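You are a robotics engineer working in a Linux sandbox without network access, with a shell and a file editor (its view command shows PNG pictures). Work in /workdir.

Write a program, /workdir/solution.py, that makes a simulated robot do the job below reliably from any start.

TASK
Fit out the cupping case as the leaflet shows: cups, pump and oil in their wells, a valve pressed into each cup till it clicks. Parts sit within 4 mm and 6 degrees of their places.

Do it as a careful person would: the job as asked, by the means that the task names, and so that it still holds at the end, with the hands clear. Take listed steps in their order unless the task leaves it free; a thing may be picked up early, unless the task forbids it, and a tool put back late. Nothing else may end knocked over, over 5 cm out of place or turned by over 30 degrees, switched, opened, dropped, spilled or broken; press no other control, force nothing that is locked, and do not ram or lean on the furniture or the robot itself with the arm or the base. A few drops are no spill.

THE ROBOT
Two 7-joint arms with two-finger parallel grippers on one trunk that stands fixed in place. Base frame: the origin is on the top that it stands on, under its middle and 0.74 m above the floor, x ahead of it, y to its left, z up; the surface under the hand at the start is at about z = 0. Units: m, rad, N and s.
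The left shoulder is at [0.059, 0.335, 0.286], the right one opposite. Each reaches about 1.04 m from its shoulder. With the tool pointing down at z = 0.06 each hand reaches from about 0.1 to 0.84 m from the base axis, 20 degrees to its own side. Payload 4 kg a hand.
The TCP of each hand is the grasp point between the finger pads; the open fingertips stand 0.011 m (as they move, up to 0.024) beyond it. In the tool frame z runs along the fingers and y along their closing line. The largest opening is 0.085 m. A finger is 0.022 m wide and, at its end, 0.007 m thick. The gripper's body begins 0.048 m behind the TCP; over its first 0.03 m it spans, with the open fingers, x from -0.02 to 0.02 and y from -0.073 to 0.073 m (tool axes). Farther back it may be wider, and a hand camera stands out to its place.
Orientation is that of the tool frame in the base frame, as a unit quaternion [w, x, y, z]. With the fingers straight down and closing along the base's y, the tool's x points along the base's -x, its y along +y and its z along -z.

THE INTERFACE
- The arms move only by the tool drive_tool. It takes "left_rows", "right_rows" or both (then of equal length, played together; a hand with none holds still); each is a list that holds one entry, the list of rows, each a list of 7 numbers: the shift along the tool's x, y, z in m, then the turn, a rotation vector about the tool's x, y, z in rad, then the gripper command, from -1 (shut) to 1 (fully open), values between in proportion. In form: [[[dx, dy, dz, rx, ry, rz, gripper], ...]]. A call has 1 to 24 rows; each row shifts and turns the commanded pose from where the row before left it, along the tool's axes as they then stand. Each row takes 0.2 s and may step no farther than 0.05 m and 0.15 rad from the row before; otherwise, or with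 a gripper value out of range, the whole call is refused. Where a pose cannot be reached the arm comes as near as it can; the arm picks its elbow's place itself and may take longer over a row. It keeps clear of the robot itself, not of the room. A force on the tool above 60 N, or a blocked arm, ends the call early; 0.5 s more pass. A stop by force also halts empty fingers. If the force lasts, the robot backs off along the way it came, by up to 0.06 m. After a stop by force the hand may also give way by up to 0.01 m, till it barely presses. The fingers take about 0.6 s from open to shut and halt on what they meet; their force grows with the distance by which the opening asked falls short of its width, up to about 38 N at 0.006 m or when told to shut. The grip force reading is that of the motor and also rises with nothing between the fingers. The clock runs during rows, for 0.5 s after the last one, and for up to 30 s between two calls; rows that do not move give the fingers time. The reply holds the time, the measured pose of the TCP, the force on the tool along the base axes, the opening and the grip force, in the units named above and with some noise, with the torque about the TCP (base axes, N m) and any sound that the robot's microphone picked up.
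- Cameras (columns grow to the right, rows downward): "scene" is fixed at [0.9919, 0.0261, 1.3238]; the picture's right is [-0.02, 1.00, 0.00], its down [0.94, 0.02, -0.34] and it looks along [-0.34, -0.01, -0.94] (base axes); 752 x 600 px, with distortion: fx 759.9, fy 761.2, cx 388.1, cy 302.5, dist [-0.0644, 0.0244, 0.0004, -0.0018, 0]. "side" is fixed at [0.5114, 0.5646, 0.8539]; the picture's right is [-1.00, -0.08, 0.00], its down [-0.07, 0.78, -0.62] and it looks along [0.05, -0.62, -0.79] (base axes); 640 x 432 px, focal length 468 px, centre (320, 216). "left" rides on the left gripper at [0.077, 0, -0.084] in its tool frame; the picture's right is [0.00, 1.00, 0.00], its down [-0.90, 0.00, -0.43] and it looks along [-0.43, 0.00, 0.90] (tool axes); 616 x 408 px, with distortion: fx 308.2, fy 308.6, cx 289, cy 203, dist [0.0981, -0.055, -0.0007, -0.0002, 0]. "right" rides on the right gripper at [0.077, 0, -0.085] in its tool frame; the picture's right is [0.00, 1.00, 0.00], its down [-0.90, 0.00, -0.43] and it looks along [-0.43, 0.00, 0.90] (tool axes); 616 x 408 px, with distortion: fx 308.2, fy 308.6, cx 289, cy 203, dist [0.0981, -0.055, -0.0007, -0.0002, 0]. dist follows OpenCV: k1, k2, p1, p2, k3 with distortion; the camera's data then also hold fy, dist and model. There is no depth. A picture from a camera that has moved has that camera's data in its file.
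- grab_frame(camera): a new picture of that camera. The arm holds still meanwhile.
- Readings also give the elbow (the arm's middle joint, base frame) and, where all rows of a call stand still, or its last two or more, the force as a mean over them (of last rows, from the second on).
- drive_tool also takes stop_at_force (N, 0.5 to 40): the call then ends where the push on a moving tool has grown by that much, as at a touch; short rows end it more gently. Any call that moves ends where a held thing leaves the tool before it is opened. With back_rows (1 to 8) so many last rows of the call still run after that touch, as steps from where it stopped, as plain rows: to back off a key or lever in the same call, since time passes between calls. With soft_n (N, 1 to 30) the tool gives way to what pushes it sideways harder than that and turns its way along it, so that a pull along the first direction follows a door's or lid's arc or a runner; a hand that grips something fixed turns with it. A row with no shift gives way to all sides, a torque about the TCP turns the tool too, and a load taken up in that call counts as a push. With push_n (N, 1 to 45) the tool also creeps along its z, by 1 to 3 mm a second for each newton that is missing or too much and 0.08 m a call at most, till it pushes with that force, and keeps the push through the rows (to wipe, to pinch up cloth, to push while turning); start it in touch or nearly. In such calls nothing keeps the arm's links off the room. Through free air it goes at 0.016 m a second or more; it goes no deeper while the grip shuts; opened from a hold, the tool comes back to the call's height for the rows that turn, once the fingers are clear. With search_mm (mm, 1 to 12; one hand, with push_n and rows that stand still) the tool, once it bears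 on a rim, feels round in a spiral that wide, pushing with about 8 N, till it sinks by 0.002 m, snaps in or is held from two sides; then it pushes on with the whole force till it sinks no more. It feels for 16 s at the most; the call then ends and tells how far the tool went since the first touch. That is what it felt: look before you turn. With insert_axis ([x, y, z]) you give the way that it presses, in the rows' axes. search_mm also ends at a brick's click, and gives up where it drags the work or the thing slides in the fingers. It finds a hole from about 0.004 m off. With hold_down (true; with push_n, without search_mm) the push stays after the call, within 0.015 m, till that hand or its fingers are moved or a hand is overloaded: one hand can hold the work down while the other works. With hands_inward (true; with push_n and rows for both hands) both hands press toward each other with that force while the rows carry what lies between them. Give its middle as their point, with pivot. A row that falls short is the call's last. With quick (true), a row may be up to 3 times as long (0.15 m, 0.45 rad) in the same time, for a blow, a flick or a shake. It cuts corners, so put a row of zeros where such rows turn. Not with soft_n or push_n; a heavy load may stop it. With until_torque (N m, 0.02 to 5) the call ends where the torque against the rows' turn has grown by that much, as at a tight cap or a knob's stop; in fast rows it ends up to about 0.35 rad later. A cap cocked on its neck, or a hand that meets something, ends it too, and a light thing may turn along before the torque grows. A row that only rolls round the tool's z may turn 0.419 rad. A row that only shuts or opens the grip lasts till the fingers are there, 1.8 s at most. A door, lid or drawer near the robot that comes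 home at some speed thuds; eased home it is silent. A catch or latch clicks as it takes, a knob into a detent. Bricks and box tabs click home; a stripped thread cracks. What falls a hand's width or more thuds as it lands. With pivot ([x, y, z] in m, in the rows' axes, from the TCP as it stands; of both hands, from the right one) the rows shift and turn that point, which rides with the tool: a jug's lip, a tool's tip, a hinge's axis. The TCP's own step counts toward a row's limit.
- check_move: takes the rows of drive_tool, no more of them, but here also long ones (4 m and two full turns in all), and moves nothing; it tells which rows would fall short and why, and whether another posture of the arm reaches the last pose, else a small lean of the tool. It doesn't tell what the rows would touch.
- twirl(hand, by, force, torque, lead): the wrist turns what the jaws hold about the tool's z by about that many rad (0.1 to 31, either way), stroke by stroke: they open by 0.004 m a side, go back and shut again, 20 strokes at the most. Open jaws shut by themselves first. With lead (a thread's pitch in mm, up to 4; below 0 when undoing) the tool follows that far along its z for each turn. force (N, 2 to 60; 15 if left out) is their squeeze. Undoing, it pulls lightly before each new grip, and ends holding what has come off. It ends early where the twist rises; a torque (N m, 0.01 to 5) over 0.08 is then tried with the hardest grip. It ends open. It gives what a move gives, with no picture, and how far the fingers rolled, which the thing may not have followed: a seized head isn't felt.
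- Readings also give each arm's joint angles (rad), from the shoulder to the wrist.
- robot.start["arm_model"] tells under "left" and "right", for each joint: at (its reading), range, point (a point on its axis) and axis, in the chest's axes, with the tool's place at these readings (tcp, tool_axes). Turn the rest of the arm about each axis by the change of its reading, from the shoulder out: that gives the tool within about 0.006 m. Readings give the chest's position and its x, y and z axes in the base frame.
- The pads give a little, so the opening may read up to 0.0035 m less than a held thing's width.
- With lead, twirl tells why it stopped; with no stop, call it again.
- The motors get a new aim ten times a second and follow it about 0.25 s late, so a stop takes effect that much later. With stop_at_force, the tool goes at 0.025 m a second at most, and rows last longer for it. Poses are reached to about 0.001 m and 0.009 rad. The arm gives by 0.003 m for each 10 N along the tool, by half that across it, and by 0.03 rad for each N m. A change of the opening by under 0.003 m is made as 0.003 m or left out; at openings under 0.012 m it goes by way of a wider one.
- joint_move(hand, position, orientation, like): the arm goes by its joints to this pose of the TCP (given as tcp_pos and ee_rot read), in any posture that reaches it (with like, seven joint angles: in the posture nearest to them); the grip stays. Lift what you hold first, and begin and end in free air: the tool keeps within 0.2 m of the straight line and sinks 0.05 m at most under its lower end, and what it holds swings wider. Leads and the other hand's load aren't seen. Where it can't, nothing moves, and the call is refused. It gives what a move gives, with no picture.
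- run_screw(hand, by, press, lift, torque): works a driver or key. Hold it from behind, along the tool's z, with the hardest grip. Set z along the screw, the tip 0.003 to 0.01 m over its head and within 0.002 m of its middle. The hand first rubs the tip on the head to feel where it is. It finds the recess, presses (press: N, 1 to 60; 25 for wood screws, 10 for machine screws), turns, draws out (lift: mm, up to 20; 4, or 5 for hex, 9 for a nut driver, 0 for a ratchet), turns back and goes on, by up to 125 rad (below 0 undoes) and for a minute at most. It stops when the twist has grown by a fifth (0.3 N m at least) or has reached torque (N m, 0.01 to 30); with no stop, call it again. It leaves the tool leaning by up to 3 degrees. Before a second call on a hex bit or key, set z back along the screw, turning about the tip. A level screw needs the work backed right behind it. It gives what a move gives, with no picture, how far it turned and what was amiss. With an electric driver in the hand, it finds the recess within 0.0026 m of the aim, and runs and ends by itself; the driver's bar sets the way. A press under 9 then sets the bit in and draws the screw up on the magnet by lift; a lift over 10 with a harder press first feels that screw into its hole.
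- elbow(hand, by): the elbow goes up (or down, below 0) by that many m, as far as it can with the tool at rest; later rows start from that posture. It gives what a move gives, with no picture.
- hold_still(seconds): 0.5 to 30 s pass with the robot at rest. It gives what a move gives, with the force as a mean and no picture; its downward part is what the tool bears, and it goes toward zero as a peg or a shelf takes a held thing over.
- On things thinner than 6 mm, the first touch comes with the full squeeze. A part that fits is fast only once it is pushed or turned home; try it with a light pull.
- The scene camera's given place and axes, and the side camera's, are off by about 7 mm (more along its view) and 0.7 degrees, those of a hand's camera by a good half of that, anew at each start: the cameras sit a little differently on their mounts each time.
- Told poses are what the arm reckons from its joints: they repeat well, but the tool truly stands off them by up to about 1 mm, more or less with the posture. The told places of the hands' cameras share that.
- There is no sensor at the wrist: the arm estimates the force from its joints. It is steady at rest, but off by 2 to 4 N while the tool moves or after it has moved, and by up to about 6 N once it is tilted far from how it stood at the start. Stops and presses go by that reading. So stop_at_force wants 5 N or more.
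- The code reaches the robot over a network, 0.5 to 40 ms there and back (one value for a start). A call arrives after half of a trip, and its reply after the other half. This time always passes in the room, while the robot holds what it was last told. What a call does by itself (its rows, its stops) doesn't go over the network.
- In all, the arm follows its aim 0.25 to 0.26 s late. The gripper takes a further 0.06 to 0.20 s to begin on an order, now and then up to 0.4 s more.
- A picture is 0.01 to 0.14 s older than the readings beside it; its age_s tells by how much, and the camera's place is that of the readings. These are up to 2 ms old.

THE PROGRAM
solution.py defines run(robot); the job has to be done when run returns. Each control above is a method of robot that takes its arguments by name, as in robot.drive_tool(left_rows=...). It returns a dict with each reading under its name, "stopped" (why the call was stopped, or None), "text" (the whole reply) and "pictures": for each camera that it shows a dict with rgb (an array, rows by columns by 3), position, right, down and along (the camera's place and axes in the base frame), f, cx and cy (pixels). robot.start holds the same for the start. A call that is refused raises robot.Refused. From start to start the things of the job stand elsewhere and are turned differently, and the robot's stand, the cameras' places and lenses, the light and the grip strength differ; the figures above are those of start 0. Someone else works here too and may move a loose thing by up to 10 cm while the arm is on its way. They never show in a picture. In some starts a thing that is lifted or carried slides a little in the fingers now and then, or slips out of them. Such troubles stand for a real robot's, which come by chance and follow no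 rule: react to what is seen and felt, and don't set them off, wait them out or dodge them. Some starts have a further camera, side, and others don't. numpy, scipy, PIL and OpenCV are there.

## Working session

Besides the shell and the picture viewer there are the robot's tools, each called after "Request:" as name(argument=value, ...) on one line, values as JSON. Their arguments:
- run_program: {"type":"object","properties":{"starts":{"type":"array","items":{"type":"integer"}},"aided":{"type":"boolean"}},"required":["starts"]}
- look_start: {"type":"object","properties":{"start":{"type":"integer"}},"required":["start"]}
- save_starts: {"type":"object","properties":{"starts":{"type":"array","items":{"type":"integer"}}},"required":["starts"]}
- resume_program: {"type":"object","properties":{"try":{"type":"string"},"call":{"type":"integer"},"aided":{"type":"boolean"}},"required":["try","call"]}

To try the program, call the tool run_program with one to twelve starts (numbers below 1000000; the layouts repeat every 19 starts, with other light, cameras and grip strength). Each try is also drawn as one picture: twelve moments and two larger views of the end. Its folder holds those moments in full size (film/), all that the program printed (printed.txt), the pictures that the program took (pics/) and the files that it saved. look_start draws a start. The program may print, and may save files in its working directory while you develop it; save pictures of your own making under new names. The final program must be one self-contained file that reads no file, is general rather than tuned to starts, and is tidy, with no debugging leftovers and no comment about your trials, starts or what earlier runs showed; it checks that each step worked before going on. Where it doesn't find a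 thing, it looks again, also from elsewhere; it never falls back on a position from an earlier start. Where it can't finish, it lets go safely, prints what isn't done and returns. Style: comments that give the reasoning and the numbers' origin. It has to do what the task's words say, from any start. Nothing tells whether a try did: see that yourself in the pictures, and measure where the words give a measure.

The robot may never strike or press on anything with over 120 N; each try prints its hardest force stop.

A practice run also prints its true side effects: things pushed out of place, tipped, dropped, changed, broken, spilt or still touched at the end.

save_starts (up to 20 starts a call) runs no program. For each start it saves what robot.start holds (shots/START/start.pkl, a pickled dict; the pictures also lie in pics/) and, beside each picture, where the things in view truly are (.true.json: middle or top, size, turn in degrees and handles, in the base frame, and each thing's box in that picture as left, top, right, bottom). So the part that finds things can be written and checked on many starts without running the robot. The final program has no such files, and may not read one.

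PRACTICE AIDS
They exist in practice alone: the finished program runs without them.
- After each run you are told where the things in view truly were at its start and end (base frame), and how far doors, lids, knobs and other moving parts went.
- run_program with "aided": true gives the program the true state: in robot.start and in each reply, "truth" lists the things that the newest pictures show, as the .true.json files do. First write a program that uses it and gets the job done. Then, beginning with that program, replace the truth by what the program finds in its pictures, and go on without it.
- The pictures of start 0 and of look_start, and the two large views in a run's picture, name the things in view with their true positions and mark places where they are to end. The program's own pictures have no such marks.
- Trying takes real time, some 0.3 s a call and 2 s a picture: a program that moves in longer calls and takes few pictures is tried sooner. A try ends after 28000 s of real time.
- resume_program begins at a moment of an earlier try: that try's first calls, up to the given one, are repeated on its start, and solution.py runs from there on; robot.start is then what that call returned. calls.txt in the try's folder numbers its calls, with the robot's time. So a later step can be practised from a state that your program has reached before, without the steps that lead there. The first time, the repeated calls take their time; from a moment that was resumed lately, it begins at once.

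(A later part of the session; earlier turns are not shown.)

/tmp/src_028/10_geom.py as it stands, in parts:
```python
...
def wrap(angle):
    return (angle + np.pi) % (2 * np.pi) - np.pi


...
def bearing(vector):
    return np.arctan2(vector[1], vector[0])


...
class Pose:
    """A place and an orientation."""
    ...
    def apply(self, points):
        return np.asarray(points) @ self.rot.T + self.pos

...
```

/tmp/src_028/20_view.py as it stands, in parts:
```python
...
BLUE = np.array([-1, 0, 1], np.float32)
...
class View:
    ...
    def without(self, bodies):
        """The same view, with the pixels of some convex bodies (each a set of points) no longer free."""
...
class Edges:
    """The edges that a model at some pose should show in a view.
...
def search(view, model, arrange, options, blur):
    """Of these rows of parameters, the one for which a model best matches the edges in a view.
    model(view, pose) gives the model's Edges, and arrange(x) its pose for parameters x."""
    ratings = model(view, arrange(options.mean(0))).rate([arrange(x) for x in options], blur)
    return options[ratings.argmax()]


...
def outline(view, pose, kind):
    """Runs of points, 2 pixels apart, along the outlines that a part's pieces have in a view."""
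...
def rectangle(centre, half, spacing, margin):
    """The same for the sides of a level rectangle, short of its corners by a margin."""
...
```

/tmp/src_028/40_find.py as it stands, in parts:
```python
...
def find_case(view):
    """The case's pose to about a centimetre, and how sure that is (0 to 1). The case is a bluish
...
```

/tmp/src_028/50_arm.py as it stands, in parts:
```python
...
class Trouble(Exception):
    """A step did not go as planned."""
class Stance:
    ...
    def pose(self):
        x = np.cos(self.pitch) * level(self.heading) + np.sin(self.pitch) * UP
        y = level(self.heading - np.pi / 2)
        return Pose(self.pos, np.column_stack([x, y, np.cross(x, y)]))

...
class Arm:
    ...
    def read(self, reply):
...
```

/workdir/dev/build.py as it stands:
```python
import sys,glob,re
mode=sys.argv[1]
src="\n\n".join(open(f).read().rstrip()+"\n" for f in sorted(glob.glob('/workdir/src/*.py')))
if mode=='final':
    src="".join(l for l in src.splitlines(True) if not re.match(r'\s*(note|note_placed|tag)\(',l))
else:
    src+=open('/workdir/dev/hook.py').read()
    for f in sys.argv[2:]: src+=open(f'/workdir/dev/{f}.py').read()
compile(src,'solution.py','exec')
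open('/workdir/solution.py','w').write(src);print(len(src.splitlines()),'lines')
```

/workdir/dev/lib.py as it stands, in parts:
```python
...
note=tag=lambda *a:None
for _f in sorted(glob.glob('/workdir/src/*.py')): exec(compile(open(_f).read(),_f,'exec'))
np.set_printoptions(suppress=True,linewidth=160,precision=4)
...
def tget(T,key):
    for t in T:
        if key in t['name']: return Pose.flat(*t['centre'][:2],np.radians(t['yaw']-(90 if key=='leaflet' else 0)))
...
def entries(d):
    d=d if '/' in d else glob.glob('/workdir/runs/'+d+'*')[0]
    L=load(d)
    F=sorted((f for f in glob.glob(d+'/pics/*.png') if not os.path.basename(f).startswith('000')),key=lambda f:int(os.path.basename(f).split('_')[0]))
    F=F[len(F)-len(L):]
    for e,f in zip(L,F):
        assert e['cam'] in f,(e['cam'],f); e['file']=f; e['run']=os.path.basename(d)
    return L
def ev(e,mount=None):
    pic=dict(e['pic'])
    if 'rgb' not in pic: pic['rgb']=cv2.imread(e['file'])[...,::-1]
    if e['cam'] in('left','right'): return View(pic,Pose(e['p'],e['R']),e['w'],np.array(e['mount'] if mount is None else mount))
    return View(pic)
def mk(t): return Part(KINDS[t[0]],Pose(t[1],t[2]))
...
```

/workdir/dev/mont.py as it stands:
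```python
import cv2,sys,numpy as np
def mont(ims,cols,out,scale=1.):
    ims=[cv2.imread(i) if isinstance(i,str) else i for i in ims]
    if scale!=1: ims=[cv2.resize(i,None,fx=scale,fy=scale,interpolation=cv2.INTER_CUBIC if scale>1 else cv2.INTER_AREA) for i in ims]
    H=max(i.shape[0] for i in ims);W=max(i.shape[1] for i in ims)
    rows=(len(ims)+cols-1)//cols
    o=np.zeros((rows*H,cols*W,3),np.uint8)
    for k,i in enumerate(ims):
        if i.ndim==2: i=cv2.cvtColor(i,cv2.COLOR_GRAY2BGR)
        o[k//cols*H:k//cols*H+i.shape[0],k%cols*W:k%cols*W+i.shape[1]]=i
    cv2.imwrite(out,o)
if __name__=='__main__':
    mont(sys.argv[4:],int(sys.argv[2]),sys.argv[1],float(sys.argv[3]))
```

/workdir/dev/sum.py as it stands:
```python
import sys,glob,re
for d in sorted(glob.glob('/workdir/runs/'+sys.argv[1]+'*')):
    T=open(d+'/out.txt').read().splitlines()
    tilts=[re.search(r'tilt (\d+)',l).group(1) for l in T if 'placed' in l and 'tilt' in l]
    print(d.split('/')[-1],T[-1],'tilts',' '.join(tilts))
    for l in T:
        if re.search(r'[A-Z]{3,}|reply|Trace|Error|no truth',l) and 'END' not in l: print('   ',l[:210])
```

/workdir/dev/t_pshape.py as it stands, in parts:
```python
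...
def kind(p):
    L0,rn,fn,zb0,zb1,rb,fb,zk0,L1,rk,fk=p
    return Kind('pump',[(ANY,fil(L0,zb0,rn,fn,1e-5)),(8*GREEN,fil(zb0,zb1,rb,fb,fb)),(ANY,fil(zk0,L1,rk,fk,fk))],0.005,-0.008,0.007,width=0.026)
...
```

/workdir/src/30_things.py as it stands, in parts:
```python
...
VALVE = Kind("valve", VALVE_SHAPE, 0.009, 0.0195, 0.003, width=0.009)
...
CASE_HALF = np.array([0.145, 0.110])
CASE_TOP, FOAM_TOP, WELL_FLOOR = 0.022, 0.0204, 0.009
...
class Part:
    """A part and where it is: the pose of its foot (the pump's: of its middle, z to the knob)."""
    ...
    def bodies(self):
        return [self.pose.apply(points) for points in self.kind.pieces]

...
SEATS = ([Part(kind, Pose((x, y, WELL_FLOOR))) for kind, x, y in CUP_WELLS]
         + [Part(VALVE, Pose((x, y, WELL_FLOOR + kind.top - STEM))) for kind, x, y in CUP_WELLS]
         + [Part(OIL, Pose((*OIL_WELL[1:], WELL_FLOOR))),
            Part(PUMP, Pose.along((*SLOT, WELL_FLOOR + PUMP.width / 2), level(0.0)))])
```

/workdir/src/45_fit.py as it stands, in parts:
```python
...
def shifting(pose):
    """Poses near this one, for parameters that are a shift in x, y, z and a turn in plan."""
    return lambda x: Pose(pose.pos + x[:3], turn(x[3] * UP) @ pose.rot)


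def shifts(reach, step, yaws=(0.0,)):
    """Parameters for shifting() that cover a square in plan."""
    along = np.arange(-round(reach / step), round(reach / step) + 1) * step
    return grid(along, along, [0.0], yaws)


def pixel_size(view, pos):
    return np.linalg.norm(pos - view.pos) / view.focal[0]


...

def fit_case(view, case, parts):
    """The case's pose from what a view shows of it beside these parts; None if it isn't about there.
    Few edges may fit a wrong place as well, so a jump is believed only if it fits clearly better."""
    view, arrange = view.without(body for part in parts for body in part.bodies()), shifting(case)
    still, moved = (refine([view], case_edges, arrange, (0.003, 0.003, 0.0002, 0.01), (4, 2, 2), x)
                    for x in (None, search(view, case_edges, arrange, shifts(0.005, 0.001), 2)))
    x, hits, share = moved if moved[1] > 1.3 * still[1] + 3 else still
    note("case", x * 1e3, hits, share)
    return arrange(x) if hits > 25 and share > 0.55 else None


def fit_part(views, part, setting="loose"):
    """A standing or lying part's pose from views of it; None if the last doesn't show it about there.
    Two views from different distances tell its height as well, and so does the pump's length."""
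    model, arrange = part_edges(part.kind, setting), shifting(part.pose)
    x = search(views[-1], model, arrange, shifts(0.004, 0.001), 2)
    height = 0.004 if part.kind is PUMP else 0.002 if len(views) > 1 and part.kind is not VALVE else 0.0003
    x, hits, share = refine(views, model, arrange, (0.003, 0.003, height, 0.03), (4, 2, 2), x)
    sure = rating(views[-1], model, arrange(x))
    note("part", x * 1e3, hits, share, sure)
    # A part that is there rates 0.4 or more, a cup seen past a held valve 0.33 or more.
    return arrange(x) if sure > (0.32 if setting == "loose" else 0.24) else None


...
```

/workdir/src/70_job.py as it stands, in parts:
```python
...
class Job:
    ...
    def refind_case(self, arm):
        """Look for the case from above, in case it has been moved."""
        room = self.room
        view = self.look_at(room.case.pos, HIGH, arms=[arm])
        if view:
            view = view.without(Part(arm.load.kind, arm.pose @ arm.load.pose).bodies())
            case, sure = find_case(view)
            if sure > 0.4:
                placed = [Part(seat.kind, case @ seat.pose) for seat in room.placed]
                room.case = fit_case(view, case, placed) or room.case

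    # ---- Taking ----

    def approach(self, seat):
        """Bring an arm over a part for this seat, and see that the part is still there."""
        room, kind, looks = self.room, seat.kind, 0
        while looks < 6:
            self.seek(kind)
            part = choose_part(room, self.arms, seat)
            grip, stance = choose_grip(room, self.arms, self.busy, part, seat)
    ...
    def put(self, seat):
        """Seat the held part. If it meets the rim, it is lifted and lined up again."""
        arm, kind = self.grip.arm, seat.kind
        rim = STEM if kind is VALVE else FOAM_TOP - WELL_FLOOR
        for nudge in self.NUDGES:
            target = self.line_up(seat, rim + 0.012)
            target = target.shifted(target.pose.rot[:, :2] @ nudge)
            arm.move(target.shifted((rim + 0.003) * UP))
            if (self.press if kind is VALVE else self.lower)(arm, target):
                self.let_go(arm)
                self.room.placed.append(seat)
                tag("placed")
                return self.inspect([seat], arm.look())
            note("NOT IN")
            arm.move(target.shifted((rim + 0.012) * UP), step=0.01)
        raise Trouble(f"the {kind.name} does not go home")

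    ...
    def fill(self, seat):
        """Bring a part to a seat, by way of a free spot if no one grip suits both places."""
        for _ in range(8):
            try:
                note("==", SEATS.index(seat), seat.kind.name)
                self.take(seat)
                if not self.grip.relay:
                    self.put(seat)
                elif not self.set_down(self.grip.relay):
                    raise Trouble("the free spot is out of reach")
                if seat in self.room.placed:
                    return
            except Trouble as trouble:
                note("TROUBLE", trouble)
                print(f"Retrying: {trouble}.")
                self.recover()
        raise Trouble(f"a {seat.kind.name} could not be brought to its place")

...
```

Request:
run_program(starts=[143,144], aided=true)

```text
start 143: the program ran to its end; ended at 811 s after 736 calls; force stops 0; side effects: none; picture: runs/029_start143/film.png
truly, at the start (base frame, m): cupping case middle [0.486, -0.12, 0.011], turned 168.0 degrees; large vacuum cup middle [0.406, -0.36, 0.033], turned 87.0 degrees; large vacuum cup middle [0.562, -0.447, 0.033], turned 87.0 degrees; medium vacuum cup middle [0.402, -0.44, 0.033], turned 87.0 degrees; medium vacuum cup middle [0.486, -0.364, 0.033], turned 87.0 degrees; small vacuum cup middle [0.482, -0.444, 0.033], turned 87.0 degrees; small vacuum cup middle [0.566, -0.368, 0.033], turned 87.0 degrees; hand pump middle [0.421, 0.202, 0.017], turned 171.0 degrees; glide oil bottle middle [0.399, 0.161, 0.042], turned 96.0 degrees; cup valve middle [0.558, 0.095, 0.018], turned 81.0 degrees; cup valve middle [0.513, 0.102, 0.018], turned 81.0 degrees; cup valve middle [0.566, 0.144, 0.018], turned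 81.0 degrees; cup valve middle [0.521, 0.152, 0.018], turned 81.0 degrees; cup valve middle [0.574, 0.193, 0.018], turned 81.0 degrees; cup valve middle [0.53, 0.201, 0.018], turned 81.0 degrees; cup tray middle [0.484, -0.404, 0.006], turned 87.0 degrees
truly, at the end (base frame, m): cupping case middle [0.486, -0.12, 0.011], turned 168.0 degrees; large vacuum cup middle [0.578, -0.131, 0.038], turned 159.0 degrees; large vacuum cup middle [0.564, -0.204, 0.038], turned 92.0 degrees; medium vacuum cup middle [0.488, -0.188, 0.038], turned 89.0 degrees; medium vacuum cup middle [0.503, -0.114, 0.038], turned 95.0 degrees; small vacuum cup middle [0.432, -0.101, 0.038], turned 123.0 degrees; small vacuum cup middle [0.419, -0.172, 0.038], turned 115.0 degrees; hand pump middle [0.421, 0.202, 0.017], turned 171.0 degrees; glide oil bottle middle [0.371, -0.125, 0.047], turned 159.0 degrees; cup valve middle [0.578, -0.131, 0.073], turned 142.0 degrees; cup valve middle [0.564, -0.204, 0.073], turned 85.0 degrees; cup valve middle [0.432, -0.101, 0.073], turned 86.0 degrees; cup valve middle [0.488, -0.188, 0.073], turned 76.0 degrees; cup valve middle [0.419, -0.172, 0.073], turned 76.0 degrees; cup valve middle [0.503, -0.114, 0.073], turned 86.0 degrees; cup tray middle [0.484, -0.404, 0.006], turned 87.0 degrees
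Retrying: the pump's place is not to be seen.
Retrying: the pump's place is not to be seen.
Retrying: the pump's place is not to be seen.
Retrying: the pump's place is not to be seen.
Retrying: the pump's place is not to be seen.
Retrying: the pump's place is not to be seen.
Retrying: the pump's place is not to be seen.
Retrying: the pump's place is not to be seen.
Stopped: a pump could not be brought to its place.
Not in place: pump

start 144: the program ran to its end; ended at 862 s after 910 calls; force stops 0; side effects: none; picture: runs/029_start144/film.png
truly, at the start (base frame, m): cupping case middle [0.509, -0.037, 0.011], turned 37.0 degrees; large vacuum cup middle [0.61, -0.233, 0.033], turned 131.0 degrees; large vacuum cup middle [0.783, -0.188, 0.033], turned 131.0 degrees; medium vacuum cup middle [0.662, -0.293, 0.033], turned 131.0 degrees; medium vacuum cup middle [0.67, -0.18, 0.033], turned 131.0 degrees; small vacuum cup middle [0.722, -0.241, 0.033], turned 131.0 degrees; small vacuum cup middle [0.73, -0.128, 0.033], turned 131.0 degrees; hand pump middle [0.225, 0.132, 0.017], turned -123.0 degrees; glide oil bottle middle [0.284, 0.11, 0.042], turned 129.0 degrees; cup valve middle [0.378, 0.213, 0.018], turned 147.0 degrees; cup valve middle [0.354, 0.175, 0.018], turned 147.0 degrees; cup valve middle [0.336, 0.24, 0.018], turned 147.0 degrees; cup valve middle [0.312, 0.203, 0.018], turned 147.0 degrees; cup valve middle [0.294, 0.268, 0.018], turned 147.0 degrees; cup valve middle [0.27, 0.23, 0.018], turned 147.0 degrees; leaflet middle [0.258, -0.216, 0.133], turned 136.0 degrees
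truly, at the end (base frame, m): cupping case middle [0.509, -0.037, 0.011], turned 37.0 degrees; large vacuum cup middle [0.395, -0.041, 0.038], turned 129.0 degrees; large vacuum cup middle [0.439, -0.099, 0.038], turned 118.0 degrees; medium vacuum cup middle [0.457, 0.006, 0.038], turned 142.0 degrees; medium vacuum cup middle [0.501, -0.054, 0.038], turned 138.0 degrees; small vacuum cup middle [0.514, 0.049, 0.038], turned 175.0 degrees; small vacuum cup middle [0.558, -0.01, 0.038], turned 143.0 degrees; hand pump middle [0.225, 0.132, 0.017], turned -123.0 degrees; glide oil bottle middle [0.287, 0.11, 0.042], turned 25.0 degrees; cup valve middle [0.395, -0.041, 0.073], turned 151.0 degrees; cup valve middle [0.514, 0.049, 0.073], turned 150.0 degrees; cup valve middle [0.439, -0.099, 0.073], turned 171.0 degrees; cup valve middle [0.501, -0.054, 0.073], turned 149.0 degrees; cup valve middle [0.558, -0.01, 0.073], turned 146.0 degrees; cup valve middle [0.457, 0.006, 0.073], turned 152.0 degrees
Retrying: the oil does not go home.
Retrying: the oil does not go home.
Retrying: the oil has slid in the fingers.
Retrying: the oil does not go home.
Retrying: the oil does not go home.
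Retrying: the oil does not go home.
Retrying: the oil does not go home.
Retrying: the oil does not go home.
Stopped: a oil could not be brought to its place.
Not in place: oil, pump
```

```bash
cd /workdir && python3 dev/sum.py 029 | cut -c1-170 | head -70
```

```text
029_start143 [736 811] END real 1010 s, cpu 57 s tilts 0 0 0 0 0 0 0 0 0 0 0 0 0
    [75 102] FAKE MOVE
    [78 107] CASE LOST
    [181 213]    UNKNOWN pump [0.421, 0.202, 0.017] 5
    [220 252] FAKE MOVE
    [223 254] CASE LOST
    [375 412] FAKE MOVE
    [378 415] CASE LOST
    [403 440] FAKE MOVE
    [406 443] CASE LOST
    [412 451] CASE LOST
    [418 459] CASE LOST
    [421 462] TROUBLE the pump's place is not to be seen
    [433 477]    UNKNOWN large cup [0.564, -0.204, 0.038] 0
    [433 477]    UNKNOWN medium cup [0.488, -0.188, 0.038] 0
    [433 477]    UNKNOWN oil [0.371, -0.125, 0.047] 0
    [433 477]    UNKNOWN valve [0.564, -0.204, 0.073] 0
    [433 477]    UNKNOWN valve [0.488, -0.188, 0.073] 0
    [436 479]    UNKNOWN large cup [0.564, -0.204, 0.038] 0
    [436 479]    UNKNOWN medium cup [0.488, -0.188, 0.038] 0
    [436 479]    UNKNOWN oil [0.371, -0.125, 0.047] 0
    [436 479]    UNKNOWN valve [0.564, -0.204, 0.073] 0
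    [436 479]    UNKNOWN valve [0.488, -0.188, 0.073] 0
    [449 490] CASE LOST
    [455 498] CASE LOST
    [461 506] CASE LOST
    [464 509] TROUBLE the pump's place is not to be seen
    [476 524]    UNKNOWN large cup [0.564, -0.204, 0.038] 0
    [476 524]    UNKNOWN medium cup [0.488, -0.188, 0.038] 0
    [476 524]    UNKNOWN oil [0.371, -0.125, 0.047] 0
    [476 524]    UNKNOWN valve [0.564, -0.204, 0.073] 0
    [476 524]    UNKNOWN valve [0.488, -0.188, 0.073] 0
    [479 526]    UNKNOWN large cup [0.564, -0.204, 0.038] 0
    [479 526]    UNKNOWN medium cup [0.488, -0.188, 0.038] 0
    [479 526]    UNKNOWN oil [0.371, -0.125, 0.047] 0
    [479 526]    UNKNOWN valve [0.564, -0.204, 0.073] 0
    [479 526]    UNKNOWN valve [0.488, -0.188, 0.073] 0
    [492 538] CASE LOST
    [498 546] CASE LOST
    [504 554] CASE LOST
    [507 557] TROUBLE the pump's place is not to be seen
    [519 573]    UNKNOWN large cup [0.564, -0.204, 0.038] 0
    [519 573]    UNKNOWN medium cup [0.488, -0.188, 0.038] 0
    [519 573]    UNKNOWN oil [0.371, -0.125, 0.047] 0
    [519 573]    UNKNOWN valve [0.564, -0.204, 0.073] 0
    [519 573]    UNKNOWN valve [0.488, -0.188, 0.073] 0
    [522 575]    UNKNOWN large cup [0.564, -0.204, 0.038] 0
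    [522 575]    UNKNOWN medium cup [0.488, -0.188, 0.038] 0
    [522 575]    UNKNOWN oil [0.371, -0.125, 0.047] 0
    [522 575]    UNKNOWN valve [0.564, -0.204, 0.073] 0
    [522 575]    UNKNOWN valve [0.488, -0.188, 0.073] 0
    [535 586] CASE LOST
    [541 594] CASE LOST
    [547 602] CASE LOST
    [550 605] TROUBLE the pump's place is not to be seen
    [562 620]    UNKNOWN large cup [0.564, -0.204, 0.038] 0
    [562 620]    UNKNOWN medium cup [0.488, -0.188, 0.038] 0
    [562 620]    UNKNOWN oil [0.371, -0.125, 0.047] 0
    [562 620]    UNKNOWN valve [0.564, -0.204, 0.073] 0
    [562 620]    UNKNOWN valve [0.488, -0.188, 0.073] 0
    [565 622]    UNKNOWN large cup [0.564, -0.204, 0.038] 0
    [565 622]    UNKNOWN medium cup [0.488, -0.188, 0.038] 0
    [565 622]    UNKNOWN oil [0.371, -0.125, 0.047] 0
    [565 622]    UNKNOWN valve [0.564, -0.204, 0.073] 0
    [565 622]    UNKNOWN valve [0.488, -0.188, 0.073] 0
    [578 633] CASE LOST
    [584 641] CASE LOST
    [590 649] CASE LOST
    [593 653] TROUBLE the pump's place is not to be seen
    [605 668]    UNKNOWN large cup [0.564, -0.204, 0.038] 0
```

```bash
cd /workdir && cat > /tmp/a.py <<'E'
import sys; sys.path.insert(0,'/workdir/dev')
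from lib import *
import lib
ims=[]
for run in ('029_start143','029_start144'):
  L=entries(run); k=0
  for e in L:
    if e['cam']!='scene' and e['p'][2]>0.3 and e['load'] and k<5:
        k+=1
        v=ev(e); ld=mk(e['load']); v=v.without(Part(ld.kind,v.tool@ld.pose).bodies()); T=tget(e['truth'],'case')
        c,s=find_case(v); xs=[]; lib.note=lambda *a:xs.append(a)
        f=fit_case(v,c,[Part(SEATS[i].kind,c@SEATS[i].pose) for i in e['placed']]); lib.note=lambda *a:None
        print(run,e['n'],len(e['placed']),'%.2f'%s,((c.pos-T.pos)*1e3).round(0),'%.2f'%wrap(bearing(c.rot[:,0])-bearing(T.rot[:,0])),xs[0][2:],f and ((f.pos-T.pos)*1e3).round(0))
        if len(e['placed'])>11: ims.append(e['file'])
mont([ims[0],ims[1],ims[-2],ims[-1]],2,'v/a.png')
E
python3 /tmp/a.py; sed -n '/== 12/,$p' runs/029_start144/out.txt | grep -v "held\|slid" | head -24 | cut -c1-130
```

```text
029_start143 81 1 0.75 [0. 0. 0.] -0.02 (217, np.float64(0.9954128440366973)) [ 0. -0.  0.]
029_start143 226 7 0.71 [-4.  0.  0.] 0.04 (165, np.float64(0.9939759036144579)) [ 0. -0. -0.]
029_start143 381 12 0.42 [8. 4. 0.] 0.01 (264, np.float64(0.9962264150943396)) [ 0.  1. -0.]
029_start143 409 13 0.35 [  1. 268.   0.] 0.12 (30, np.float64(0.13761467889908258)) None
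029_start143 415 13 0.35 [ -0. 268.   0.] 0.12 (28, np.float64(0.12727272727272726)) None
029_start144 80 1 0.78 [1. 1. 0.] 0.01 (300, np.float64(0.9966777408637874)) [-0.  1.  0.]
029_start144 227 7 0.81 [-3. -0.  0.] 0.01 (241, np.float64(0.9917695473251029)) [-0.  1. -0.]
029_start144 378 12 0.47 [10. 11.  0.] -0.01 (287, np.float64(0.8247126436781609)) [11. 10. -0.]
029_start144 457 12 0.53 [10.  6.  0.] -0.02 (217, np.float64(0.7948717948717948)) [ 9.  8. -0.]
[359 388] == 12 oil
[362 391] loose po
[363 391] grip right 0.0 [0.    0.    0.046] twist -1.2
[366 394] part [-0.46   0.155 -0.643  1.003] 236 0.6901 0.3988
[368 397] part [ 0.241 -0.064  0.555  1.359] 296 0.7456 0.4247
[370 399] gripped 0.0295 19.0
[372 400] FAKE MOVE
[375 404] case [-0.203  0.479 -0.005  0.414] 8 0.069
[375 404] CASE LOST
[378 408] case [ 1.691 -1.521 -0.001 11.984] 287 0.8247
[381 412] case [-0.267  0.354 -0.042  0.037] 43 0.6056
[383 414] lowered [-0.179 -0.339 11.92 ] [-0.5  0.4  0. ]
[383 414] NOT IN
[387 416] case [-0.455 -0.65   0.075  0.362] 42 0.6176
[389 418] lowered [ 0.108  0.497 11.652] [-0.6 -0.2  0.2]
[389 418] NOT IN
[393 420] case [ 0.007 -0.009  0.069  0.006] 43 0.6056
[395 422] lowered [-0.561  0.068 11.474] [ 0.5 -2.3  1.1]
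[395 422] NOT IN
[399 424] case [-0.17   0.002  0.072  0.092] 44 0.6286
[401 426] lowered [ 1.09  -0.397 11.593] [2.7 1.5 1.4]
[401 426] NOT IN
[405 428] case [-0.066  0.088 -0.089 -1.083] 43 0.5972
[407 431] lowered [ 0.752  0.6   11.495] [ 2.8  0.7 -0.2]
```

View /workdir/v/a.png

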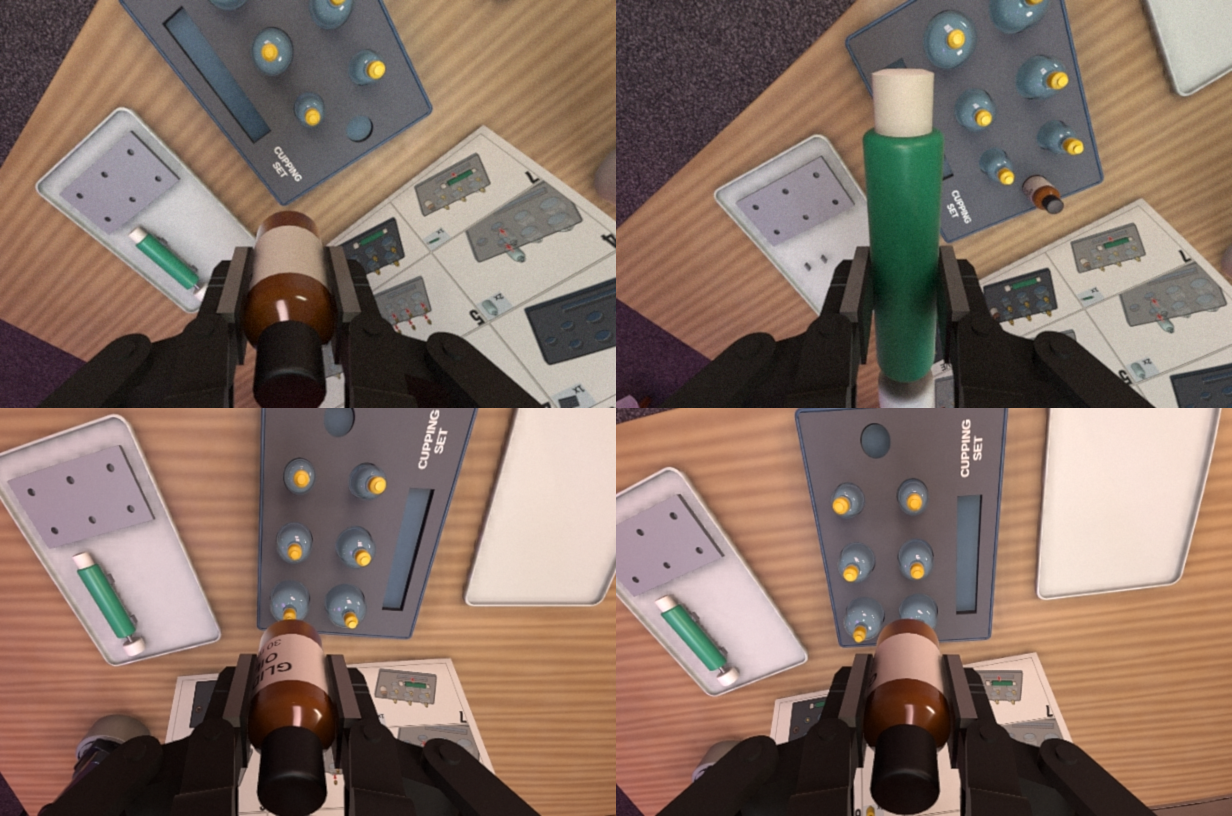

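```bash
cd /workdir && cat runs/02[0247]*/out.txt | grep "\] case \[" | awk '{print $NF, $(NF-1)}' | sort -n | head -14 | tr '\n' ';'; cat runs/02[0247]*/out.txt | grep -c "\] case \["; python3 - <<'E'
def sub(f,*pairs):
    s=open('/workdir/src/'+f).read()
    for a,b in pairs:
        assert a in s,(f,a)
        s=s.replace(a,b,1)
    open('/workdir/src/'+f,'w').write(s)
sub('45_fit.py',
('''def fit_case(view, case, parts):''','''def fit_case(view, case, parts, reach=0.005):'''),
('''search(view, case_edges, arrange, shifts(0.005, 0.001), 2)))''','''search(view, case_edges, arrange, shifts(reach, 0.001), 2)))'''))
E
cat > /tmp/a.py <<'E'
import sys; sys.path.insert(0,'/workdir/dev')
from lib import *
import lib
def wide(v,case,seats):
    # outline of the case and of the valves, searched widely round the last known place
    def model(view,pose):
        runs=[(s.pose.apply(r[0]),r[1],s.pose.apply(r[2]),r[3]) for s in seats if s.kind is VALVE for r in outline(view,pose@s.pose,VALVE)]
        return Edges(view,pose,runs+[(*rectangle((0,0,0.0208),CASE_HALF,0.006,0.012),6*BLUE)])
    for reach,step,yaw,n in ((0.12,0.008,0.6,21),(0.012,0.002,0.05,7)):
        blur=max(2,round(step/pixel_size(v,case.pos)))
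        case=shifting(case)(search(v,model,shifting(case),shifts(reach,step,np.linspace(-yaw,yaw,n)),blur))
    return case
import time
for run in ('029_start143','029_start144'):
  L=entries(run); k=0
  for e in L:
    if e['cam']!='scene' and e['p'][2]>0.3 and e['load'] and k<7:
        k+=1
        v=ev(e); ld=mk(e['load']); v=v.without(Part(ld.kind,v.tool@ld.pose).bodies()); T=tget(e['truth'],'case'); t0=time.time()
        c=wide(v,Pose(*e['case']),[SEATS[i] for i in e['placed']]); xs=[]; lib.note=lambda *a:xs.append(a)
        f=fit_case(v,c,[Part(SEATS[i].kind,c@SEATS[i].pose) for i in e['placed']]); lib.note=lambda *a:None
        print(run,e['n'],len(e['placed']),((c.pos-T.pos)*1e3).round(0),'%.2f'%wrap(bearing(c.rot[:,0])-bearing(T.rot[:,0])),xs[0][2],round(xs[0][3],2),f and ((f.pos-T.pos)*1e3).round(0),round(time.time()-t0,1))
E
python3 /tmp/a.py
```

```text
0.6 12;0.6429 63;0.6667 46;0.7407 60;0.7889 71;0.8095 170;0.8137 214;0.8182 45;0.8235 84;0.8291 194;0.8333 75;0.84 63;0.8447 136;0.8462 77;981
029_start143 81 1 [ 0.  0. -0.] -0.01 218 1.0 [ 0. -0. -0.] 0.8
029_start143 226 7 [0. 0. 0.] -0.01 159 0.99 [0. 0. 0.] 0.6
029_start143 381 12 [ 0.  0. -0.] 0.01 260 1.0 [ 0.  1. -0.] 1.0
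029_start143 409 13 [ 0.  0. -0.] 0.01 163 0.99 [-0.  0. -0.] 0.9
029_start143 415 13 [ 0.  0. -0.] 0.01 160 0.99 [-0.  1. -0.] 0.9
029_start143 421 13 [ 0.  0. -0.] 0.01 161 0.99 [-0.  1. -0.] 1.1
029_start143 452 13 [ 0.  0. -0.] 0.01 162 0.99 [ 0.  0. -0.] 0.9
029_start144 80 1 [-0.  0.  0.] 0.01 299 1.0 [-0.  1.  0.] 0.6
029_start144 227 7 [-0.  2.  0.] -0.00 241 0.99 [0. 2. 0.] 0.6
029_start144 378 12 [-0.  1.  0.] -0.01 348 0.99 [0. 1. 0.] 1.0
029_start144 457 12 [1. 2. 0.] 0.00 263 0.99 [0. 1. 0.] 1.1
```

```bash
cd /workdir && python3 - <<'E'
def sub(f,*pairs):
    s=open('/workdir/src/'+f).read()
    for a,b in pairs:
        assert a in s,(f,a)
        s=s.replace(a,b,1)
    open('/workdir/src/'+f,'w').write(s)
sub('45_fit.py',
('''def fit_case(view, case, parts, reach=0.005):''','''def fit_case(view, case, parts):'''),
('''shifts(reach, 0.001), 2)))''','''shifts(0.005, 0.001), 2)))'''),
('''def fit_part(views''','''def trace_case(view, case, seats):
    """The pose of a case that may have been moved by up to 10 cm, with these seats filled; None if
    it isn't found. Its wells may be hidden by then, so it is known by its rim and its valves."""
    def model(view, pose):
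        valves = [(seat.pose.apply(points), directions, seat.pose.apply(inner), colour)
                  for seat in seats if seat.kind is VALVE
                  for points, directions, inner, colour in outline(view, pose @ seat.pose, VALVE)]
        return Edges(view, pose, valves + [(*rectangle((0, 0, CASE_TOP), CASE_HALF, 0.006, 0.012), 6 * BLUE)])

    for reach, step, yaw in ((0.12, 0.01, 0.48), (0.012, 0.002, 0.06)):
        blur = max(2, round(step / pixel_size(view, case.pos)))
        case = shifting(case)(search(view, model, shifting(case), shifts(reach, step, np.linspace(-yaw, yaw, 13)), blur))
    return fit_case(view, case, [Part(seat.kind, case @ seat.pose) for seat in seats])


def fit_part(views'''))
s=open('src/70_job.py').read()
a=s.index("            case, sure = find_case(view)\n"); b=s.index("    # ---- Taking ----")
s=s[:a]+"            room.case = trace_case(view, room.case, room.placed) or room.case\n\n"+s[b:]
open('src/70_job.py','w').write(s)
sub('70_job.py',
('''        for nudge in self.NUDGES:
''','''        for misses, nudge in enumerate(self.NUDGES):
            if misses == 2:     # before aiming beside the place, make sure that it is the place
                self.refind_case(arm)
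'''),
('''raise Trouble(f"a {seat.kind.name} could not''','''raise Trouble(f"the {seat.kind.name} could not'''))
E
sed -i 's/        case = shifting(case)(search(view, model, shifting(case), shifts(reach, step, np.linspace(-yaw, yaw, 13)), blur))/        options = shifts(reach, step, np.linspace(-yaw, yaw, 13))\n        case = shifting(case)(search(view, model, shifting(case), options, blur))/' src/45_fit.py
awk 'length>120{print FILENAME": "FNR": "length}' src/*.py; python3 dev/build.py dev watch xp
```

```text
1772 lines
```

Request:
run_program(starts=[143,144], aided=true)

```text
start 143: the program ran to its end; ended at 476 s after 435 calls; force stops 0; side effects: none; picture: runs/030_start143/film.png
truly, at the start (base frame, m): cupping case middle [0.486, -0.12, 0.011], turned 168.0 degrees; large vacuum cup middle [0.406, -0.36, 0.033], turned 87.0 degrees; large vacuum cup middle [0.562, -0.447, 0.033], turned 87.0 degrees; medium vacuum cup middle [0.402, -0.44, 0.033], turned 87.0 degrees; medium vacuum cup middle [0.486, -0.364, 0.033], turned 87.0 degrees; small vacuum cup middle [0.482, -0.444, 0.033], turned 87.0 degrees; small vacuum cup middle [0.566, -0.368, 0.033], turned 87.0 degrees; hand pump middle [0.421, 0.202, 0.017], turned 171.0 degrees; glide oil bottle middle [0.399, 0.161, 0.042], turned 96.0 degrees; cup valve middle [0.558, 0.095, 0.018], turned 81.0 degrees; cup valve middle [0.513, 0.102, 0.018], turned 81.0 degrees; cup valve middle [0.566, 0.144, 0.018], turned 81.0 degrees; cup valve middle [0.521, 0.152, 0.018], turned 81.0 degrees; cup valve middle [0.574, 0.193, 0.018], turned 81.0 degrees; cup valve middle [0.53, 0.201, 0.018], turned 81.0 degrees; cup tray middle [0.484, -0.404, 0.006], turned 87.0 degrees
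truly, at the end (base frame, m): cupping case middle [0.486, -0.12, 0.011], turned 168.0 degrees; large vacuum cup middle [0.578, -0.131, 0.038], turned -176.0 degrees; large vacuum cup middle [0.564, -0.204, 0.038], turned 92.0 degrees; medium vacuum cup middle [0.489, -0.188, 0.038], turned 89.0 degrees; medium vacuum cup middle [0.502, -0.114, 0.038], turned 95.0 degrees; small vacuum cup middle [0.433, -0.1, 0.038], turned 123.0 degrees; small vacuum cup middle [0.417, -0.173, 0.038], turned 103.0 degrees; hand pump middle [0.526, -0.052, 0.022], turned 169.0 degrees; glide oil bottle middle [0.37, -0.125, 0.047], turned 170.0 degrees; cup valve middle [0.578, -0.131, 0.073], turned 143.0 degrees; cup valve middle [0.564, -0.204, 0.073], turned 85.0 degrees; cup valve middle [0.433, -0.1, 0.073], turned 86.0 degrees; cup valve middle [0.489, -0.188, 0.073], turned 76.0 degrees; cup valve middle [0.417, -0.173, 0.073], turned 75.0 degrees; cup valve middle [0.502, -0.114, 0.073], turned 85.0 degrees; cup tray middle [0.484, -0.404, 0.006], turned 87.0 degrees
The case is fitted out.

start 144: the program ran to its end; ended at 501 s after 463 calls; force stops 0; side effects: none; picture: runs/030_start144/film.png
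truly, at the start (base frame, m): cupping case middle [0.509, -0.037, 0.011], turned 37.0 degrees; large vacuum cup middle [0.61, -0.233, 0.033], turned 131.0 degrees; large vacuum cup middle [0.783, -0.188, 0.033], turned 131.0 degrees; medium vacuum cup middle [0.662, -0.293, 0.033], turned 131.0 degrees; medium vacuum cup middle [0.67, -0.18, 0.033], turned 131.0 degrees; small vacuum cup middle [0.722, -0.241, 0.033], turned 131.0 degrees; small vacuum cup middle [0.73, -0.128, 0.033], turned 131.0 degrees; hand pump middle [0.225, 0.132, 0.017], turned -123.0 degrees; glide oil bottle middle [0.284, 0.11, 0.042], turned 129.0 degrees; cup valve middle [0.378, 0.213, 0.018], turned 147.0 degrees; cup valve middle [0.354, 0.175, 0.018], turned 147.0 degrees; cup valve middle [0.336, 0.24, 0.018], turned 147.0 degrees; cup valve middle [0.312, 0.203, 0.018], turned 147.0 degrees; cup valve middle [0.294, 0.268, 0.018], turned 147.0 degrees; cup valve middle [0.27, 0.23, 0.018], turned 147.0 degrees; leaflet middle [0.258, -0.216, 0.133], turned 136.0 degrees
truly, at the end (base frame, m): cupping case middle [0.509, -0.037, 0.011], turned 37.0 degrees; large vacuum cup middle [0.395, -0.041, 0.038], turned 128.0 degrees; large vacuum cup middle [0.439, -0.099, 0.038], turned 118.0 degrees; medium vacuum cup middle [0.456, 0.006, 0.038], turned 141.0 degrees; medium vacuum cup middle [0.5, -0.054, 0.038], turned 134.0 degrees; small vacuum cup middle [0.515, 0.05, 0.038], turned 174.0 degrees; small vacuum cup middle [0.558, -0.009, 0.038], turned 146.0 degrees; hand pump middle [0.535, -0.111, 0.022], turned 37.0 degrees; glide oil bottle middle [0.582, 0.054, 0.047], turned 171.0 degrees; cup valve middle [0.515, 0.05, 0.073], turned 151.0 degrees; cup valve middle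 [0.5, -0.054, 0.073], turned 142.0 degrees; cup valve middle [0.395, -0.041, 0.073], turned 147.0 degrees; cup valve middle [0.439, -0.099, 0.073], turned -178.0 degrees; cup valve middle [0.558, -0.009, 0.073], turned 146.0 degrees; cup valve middle [0.456, 0.006, 0.073], turned 152.0 degrees
Retrying: the medium cup has slid in the fingers.
The case is fitted out.
```

```bash
cd /workdir && python3 dev/sum.py 030 | cut -c1-170 | head -40
```

```text
030_start143 [435 476] END real 597 s, cpu 22 s tilts 0 0 0 0 0 0 0 0 0 0 0 0 0 6 6 6 0 6 6
    [75 101] FAKE MOVE
    [78 107] CASE LOST
    [220 249] FAKE MOVE
    [223 252] CASE LOST
    [374 408] FAKE MOVE
    [377 412] CASE LOST
    [402 437] FAKE MOVE
    [405 440] CASE LOST
030_start144 [463 501] END real 630 s, cpu 25 s tilts 0 0 0 0 0 0 0 0 0 0 0 0 0 4 4 4 0 4 4
    [39 62]    PHANTOM medium cup [0.408 0.226 0.004]
    [74 99] FAKE MOVE
    [77 103] CASE LOST
    [79 107]    SLIDE large cup [ 1.085 -0.094 -0.171] tilt 0 14 [0.557, 0.014, 0.307] open 0.0516
    [82 111]    SLIDE large cup [-0.598  0.659  0.406] tilt 14 0 [0.439, -0.1, 0.061] open 0.0516
    [102 130] TROUBLE the medium cup has slid in the fingers
    [246 270] FAKE MOVE
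    [249 273] CASE LOST
    [398 420] FAKE MOVE
    [401 424] CASE LOST
    [429 457] FAKE MOVE
    [433 465] CASE LOST
```

```bash
cd /workdir && sed -n '/== 2 /,/== 3 /p' runs/030_start144/out.txt | grep "held\|slid\|lowered\|gripped" | cut -c1-130 | head -12
python3 dev/build.py final; cp solution.py /tmp/final_031.py; grep -c "note\|truth" solution.py
```

```text
[100 128] gripped 0.042 17.9
[102 130] held [ 0.161 -0.503  0.08  -0.28   0.364] 18 0.1333
[102 130]   slid [-0.219 -0.666 10.208 -7.939 -0.001] 136 0.9855
[102 130] held err  [ 1.549  0.169 -0.701] tilt 0 est 0 slide 10.2
[102 130] TROUBLE the medium cup has slid in the fingers
[106 132] held [ 0.221 -0.251  0.131 -1.461  0.238] 18 0.1333
[106 132]   slid [-0.013 -0.495 10.152 -5.14  -0.028] 134 0.9926
[106 132] held err  [ 1.479  0.697 -0.644] tilt 1 est 0 slide 10.2
[108 134] lowered [ 0.531  0.272 -0.252] [-0.3  1.   2.7]
[125 148] gripped 0.0415 20.0
[127 149] held [-0.276 -0.099 -0.021 -3.257 -0.094] 129 0.9773
[127 149] held err  [ 2.012  0.647 -0.882] tilt 0 est 0 slide 0.3
1619 lines
0
```

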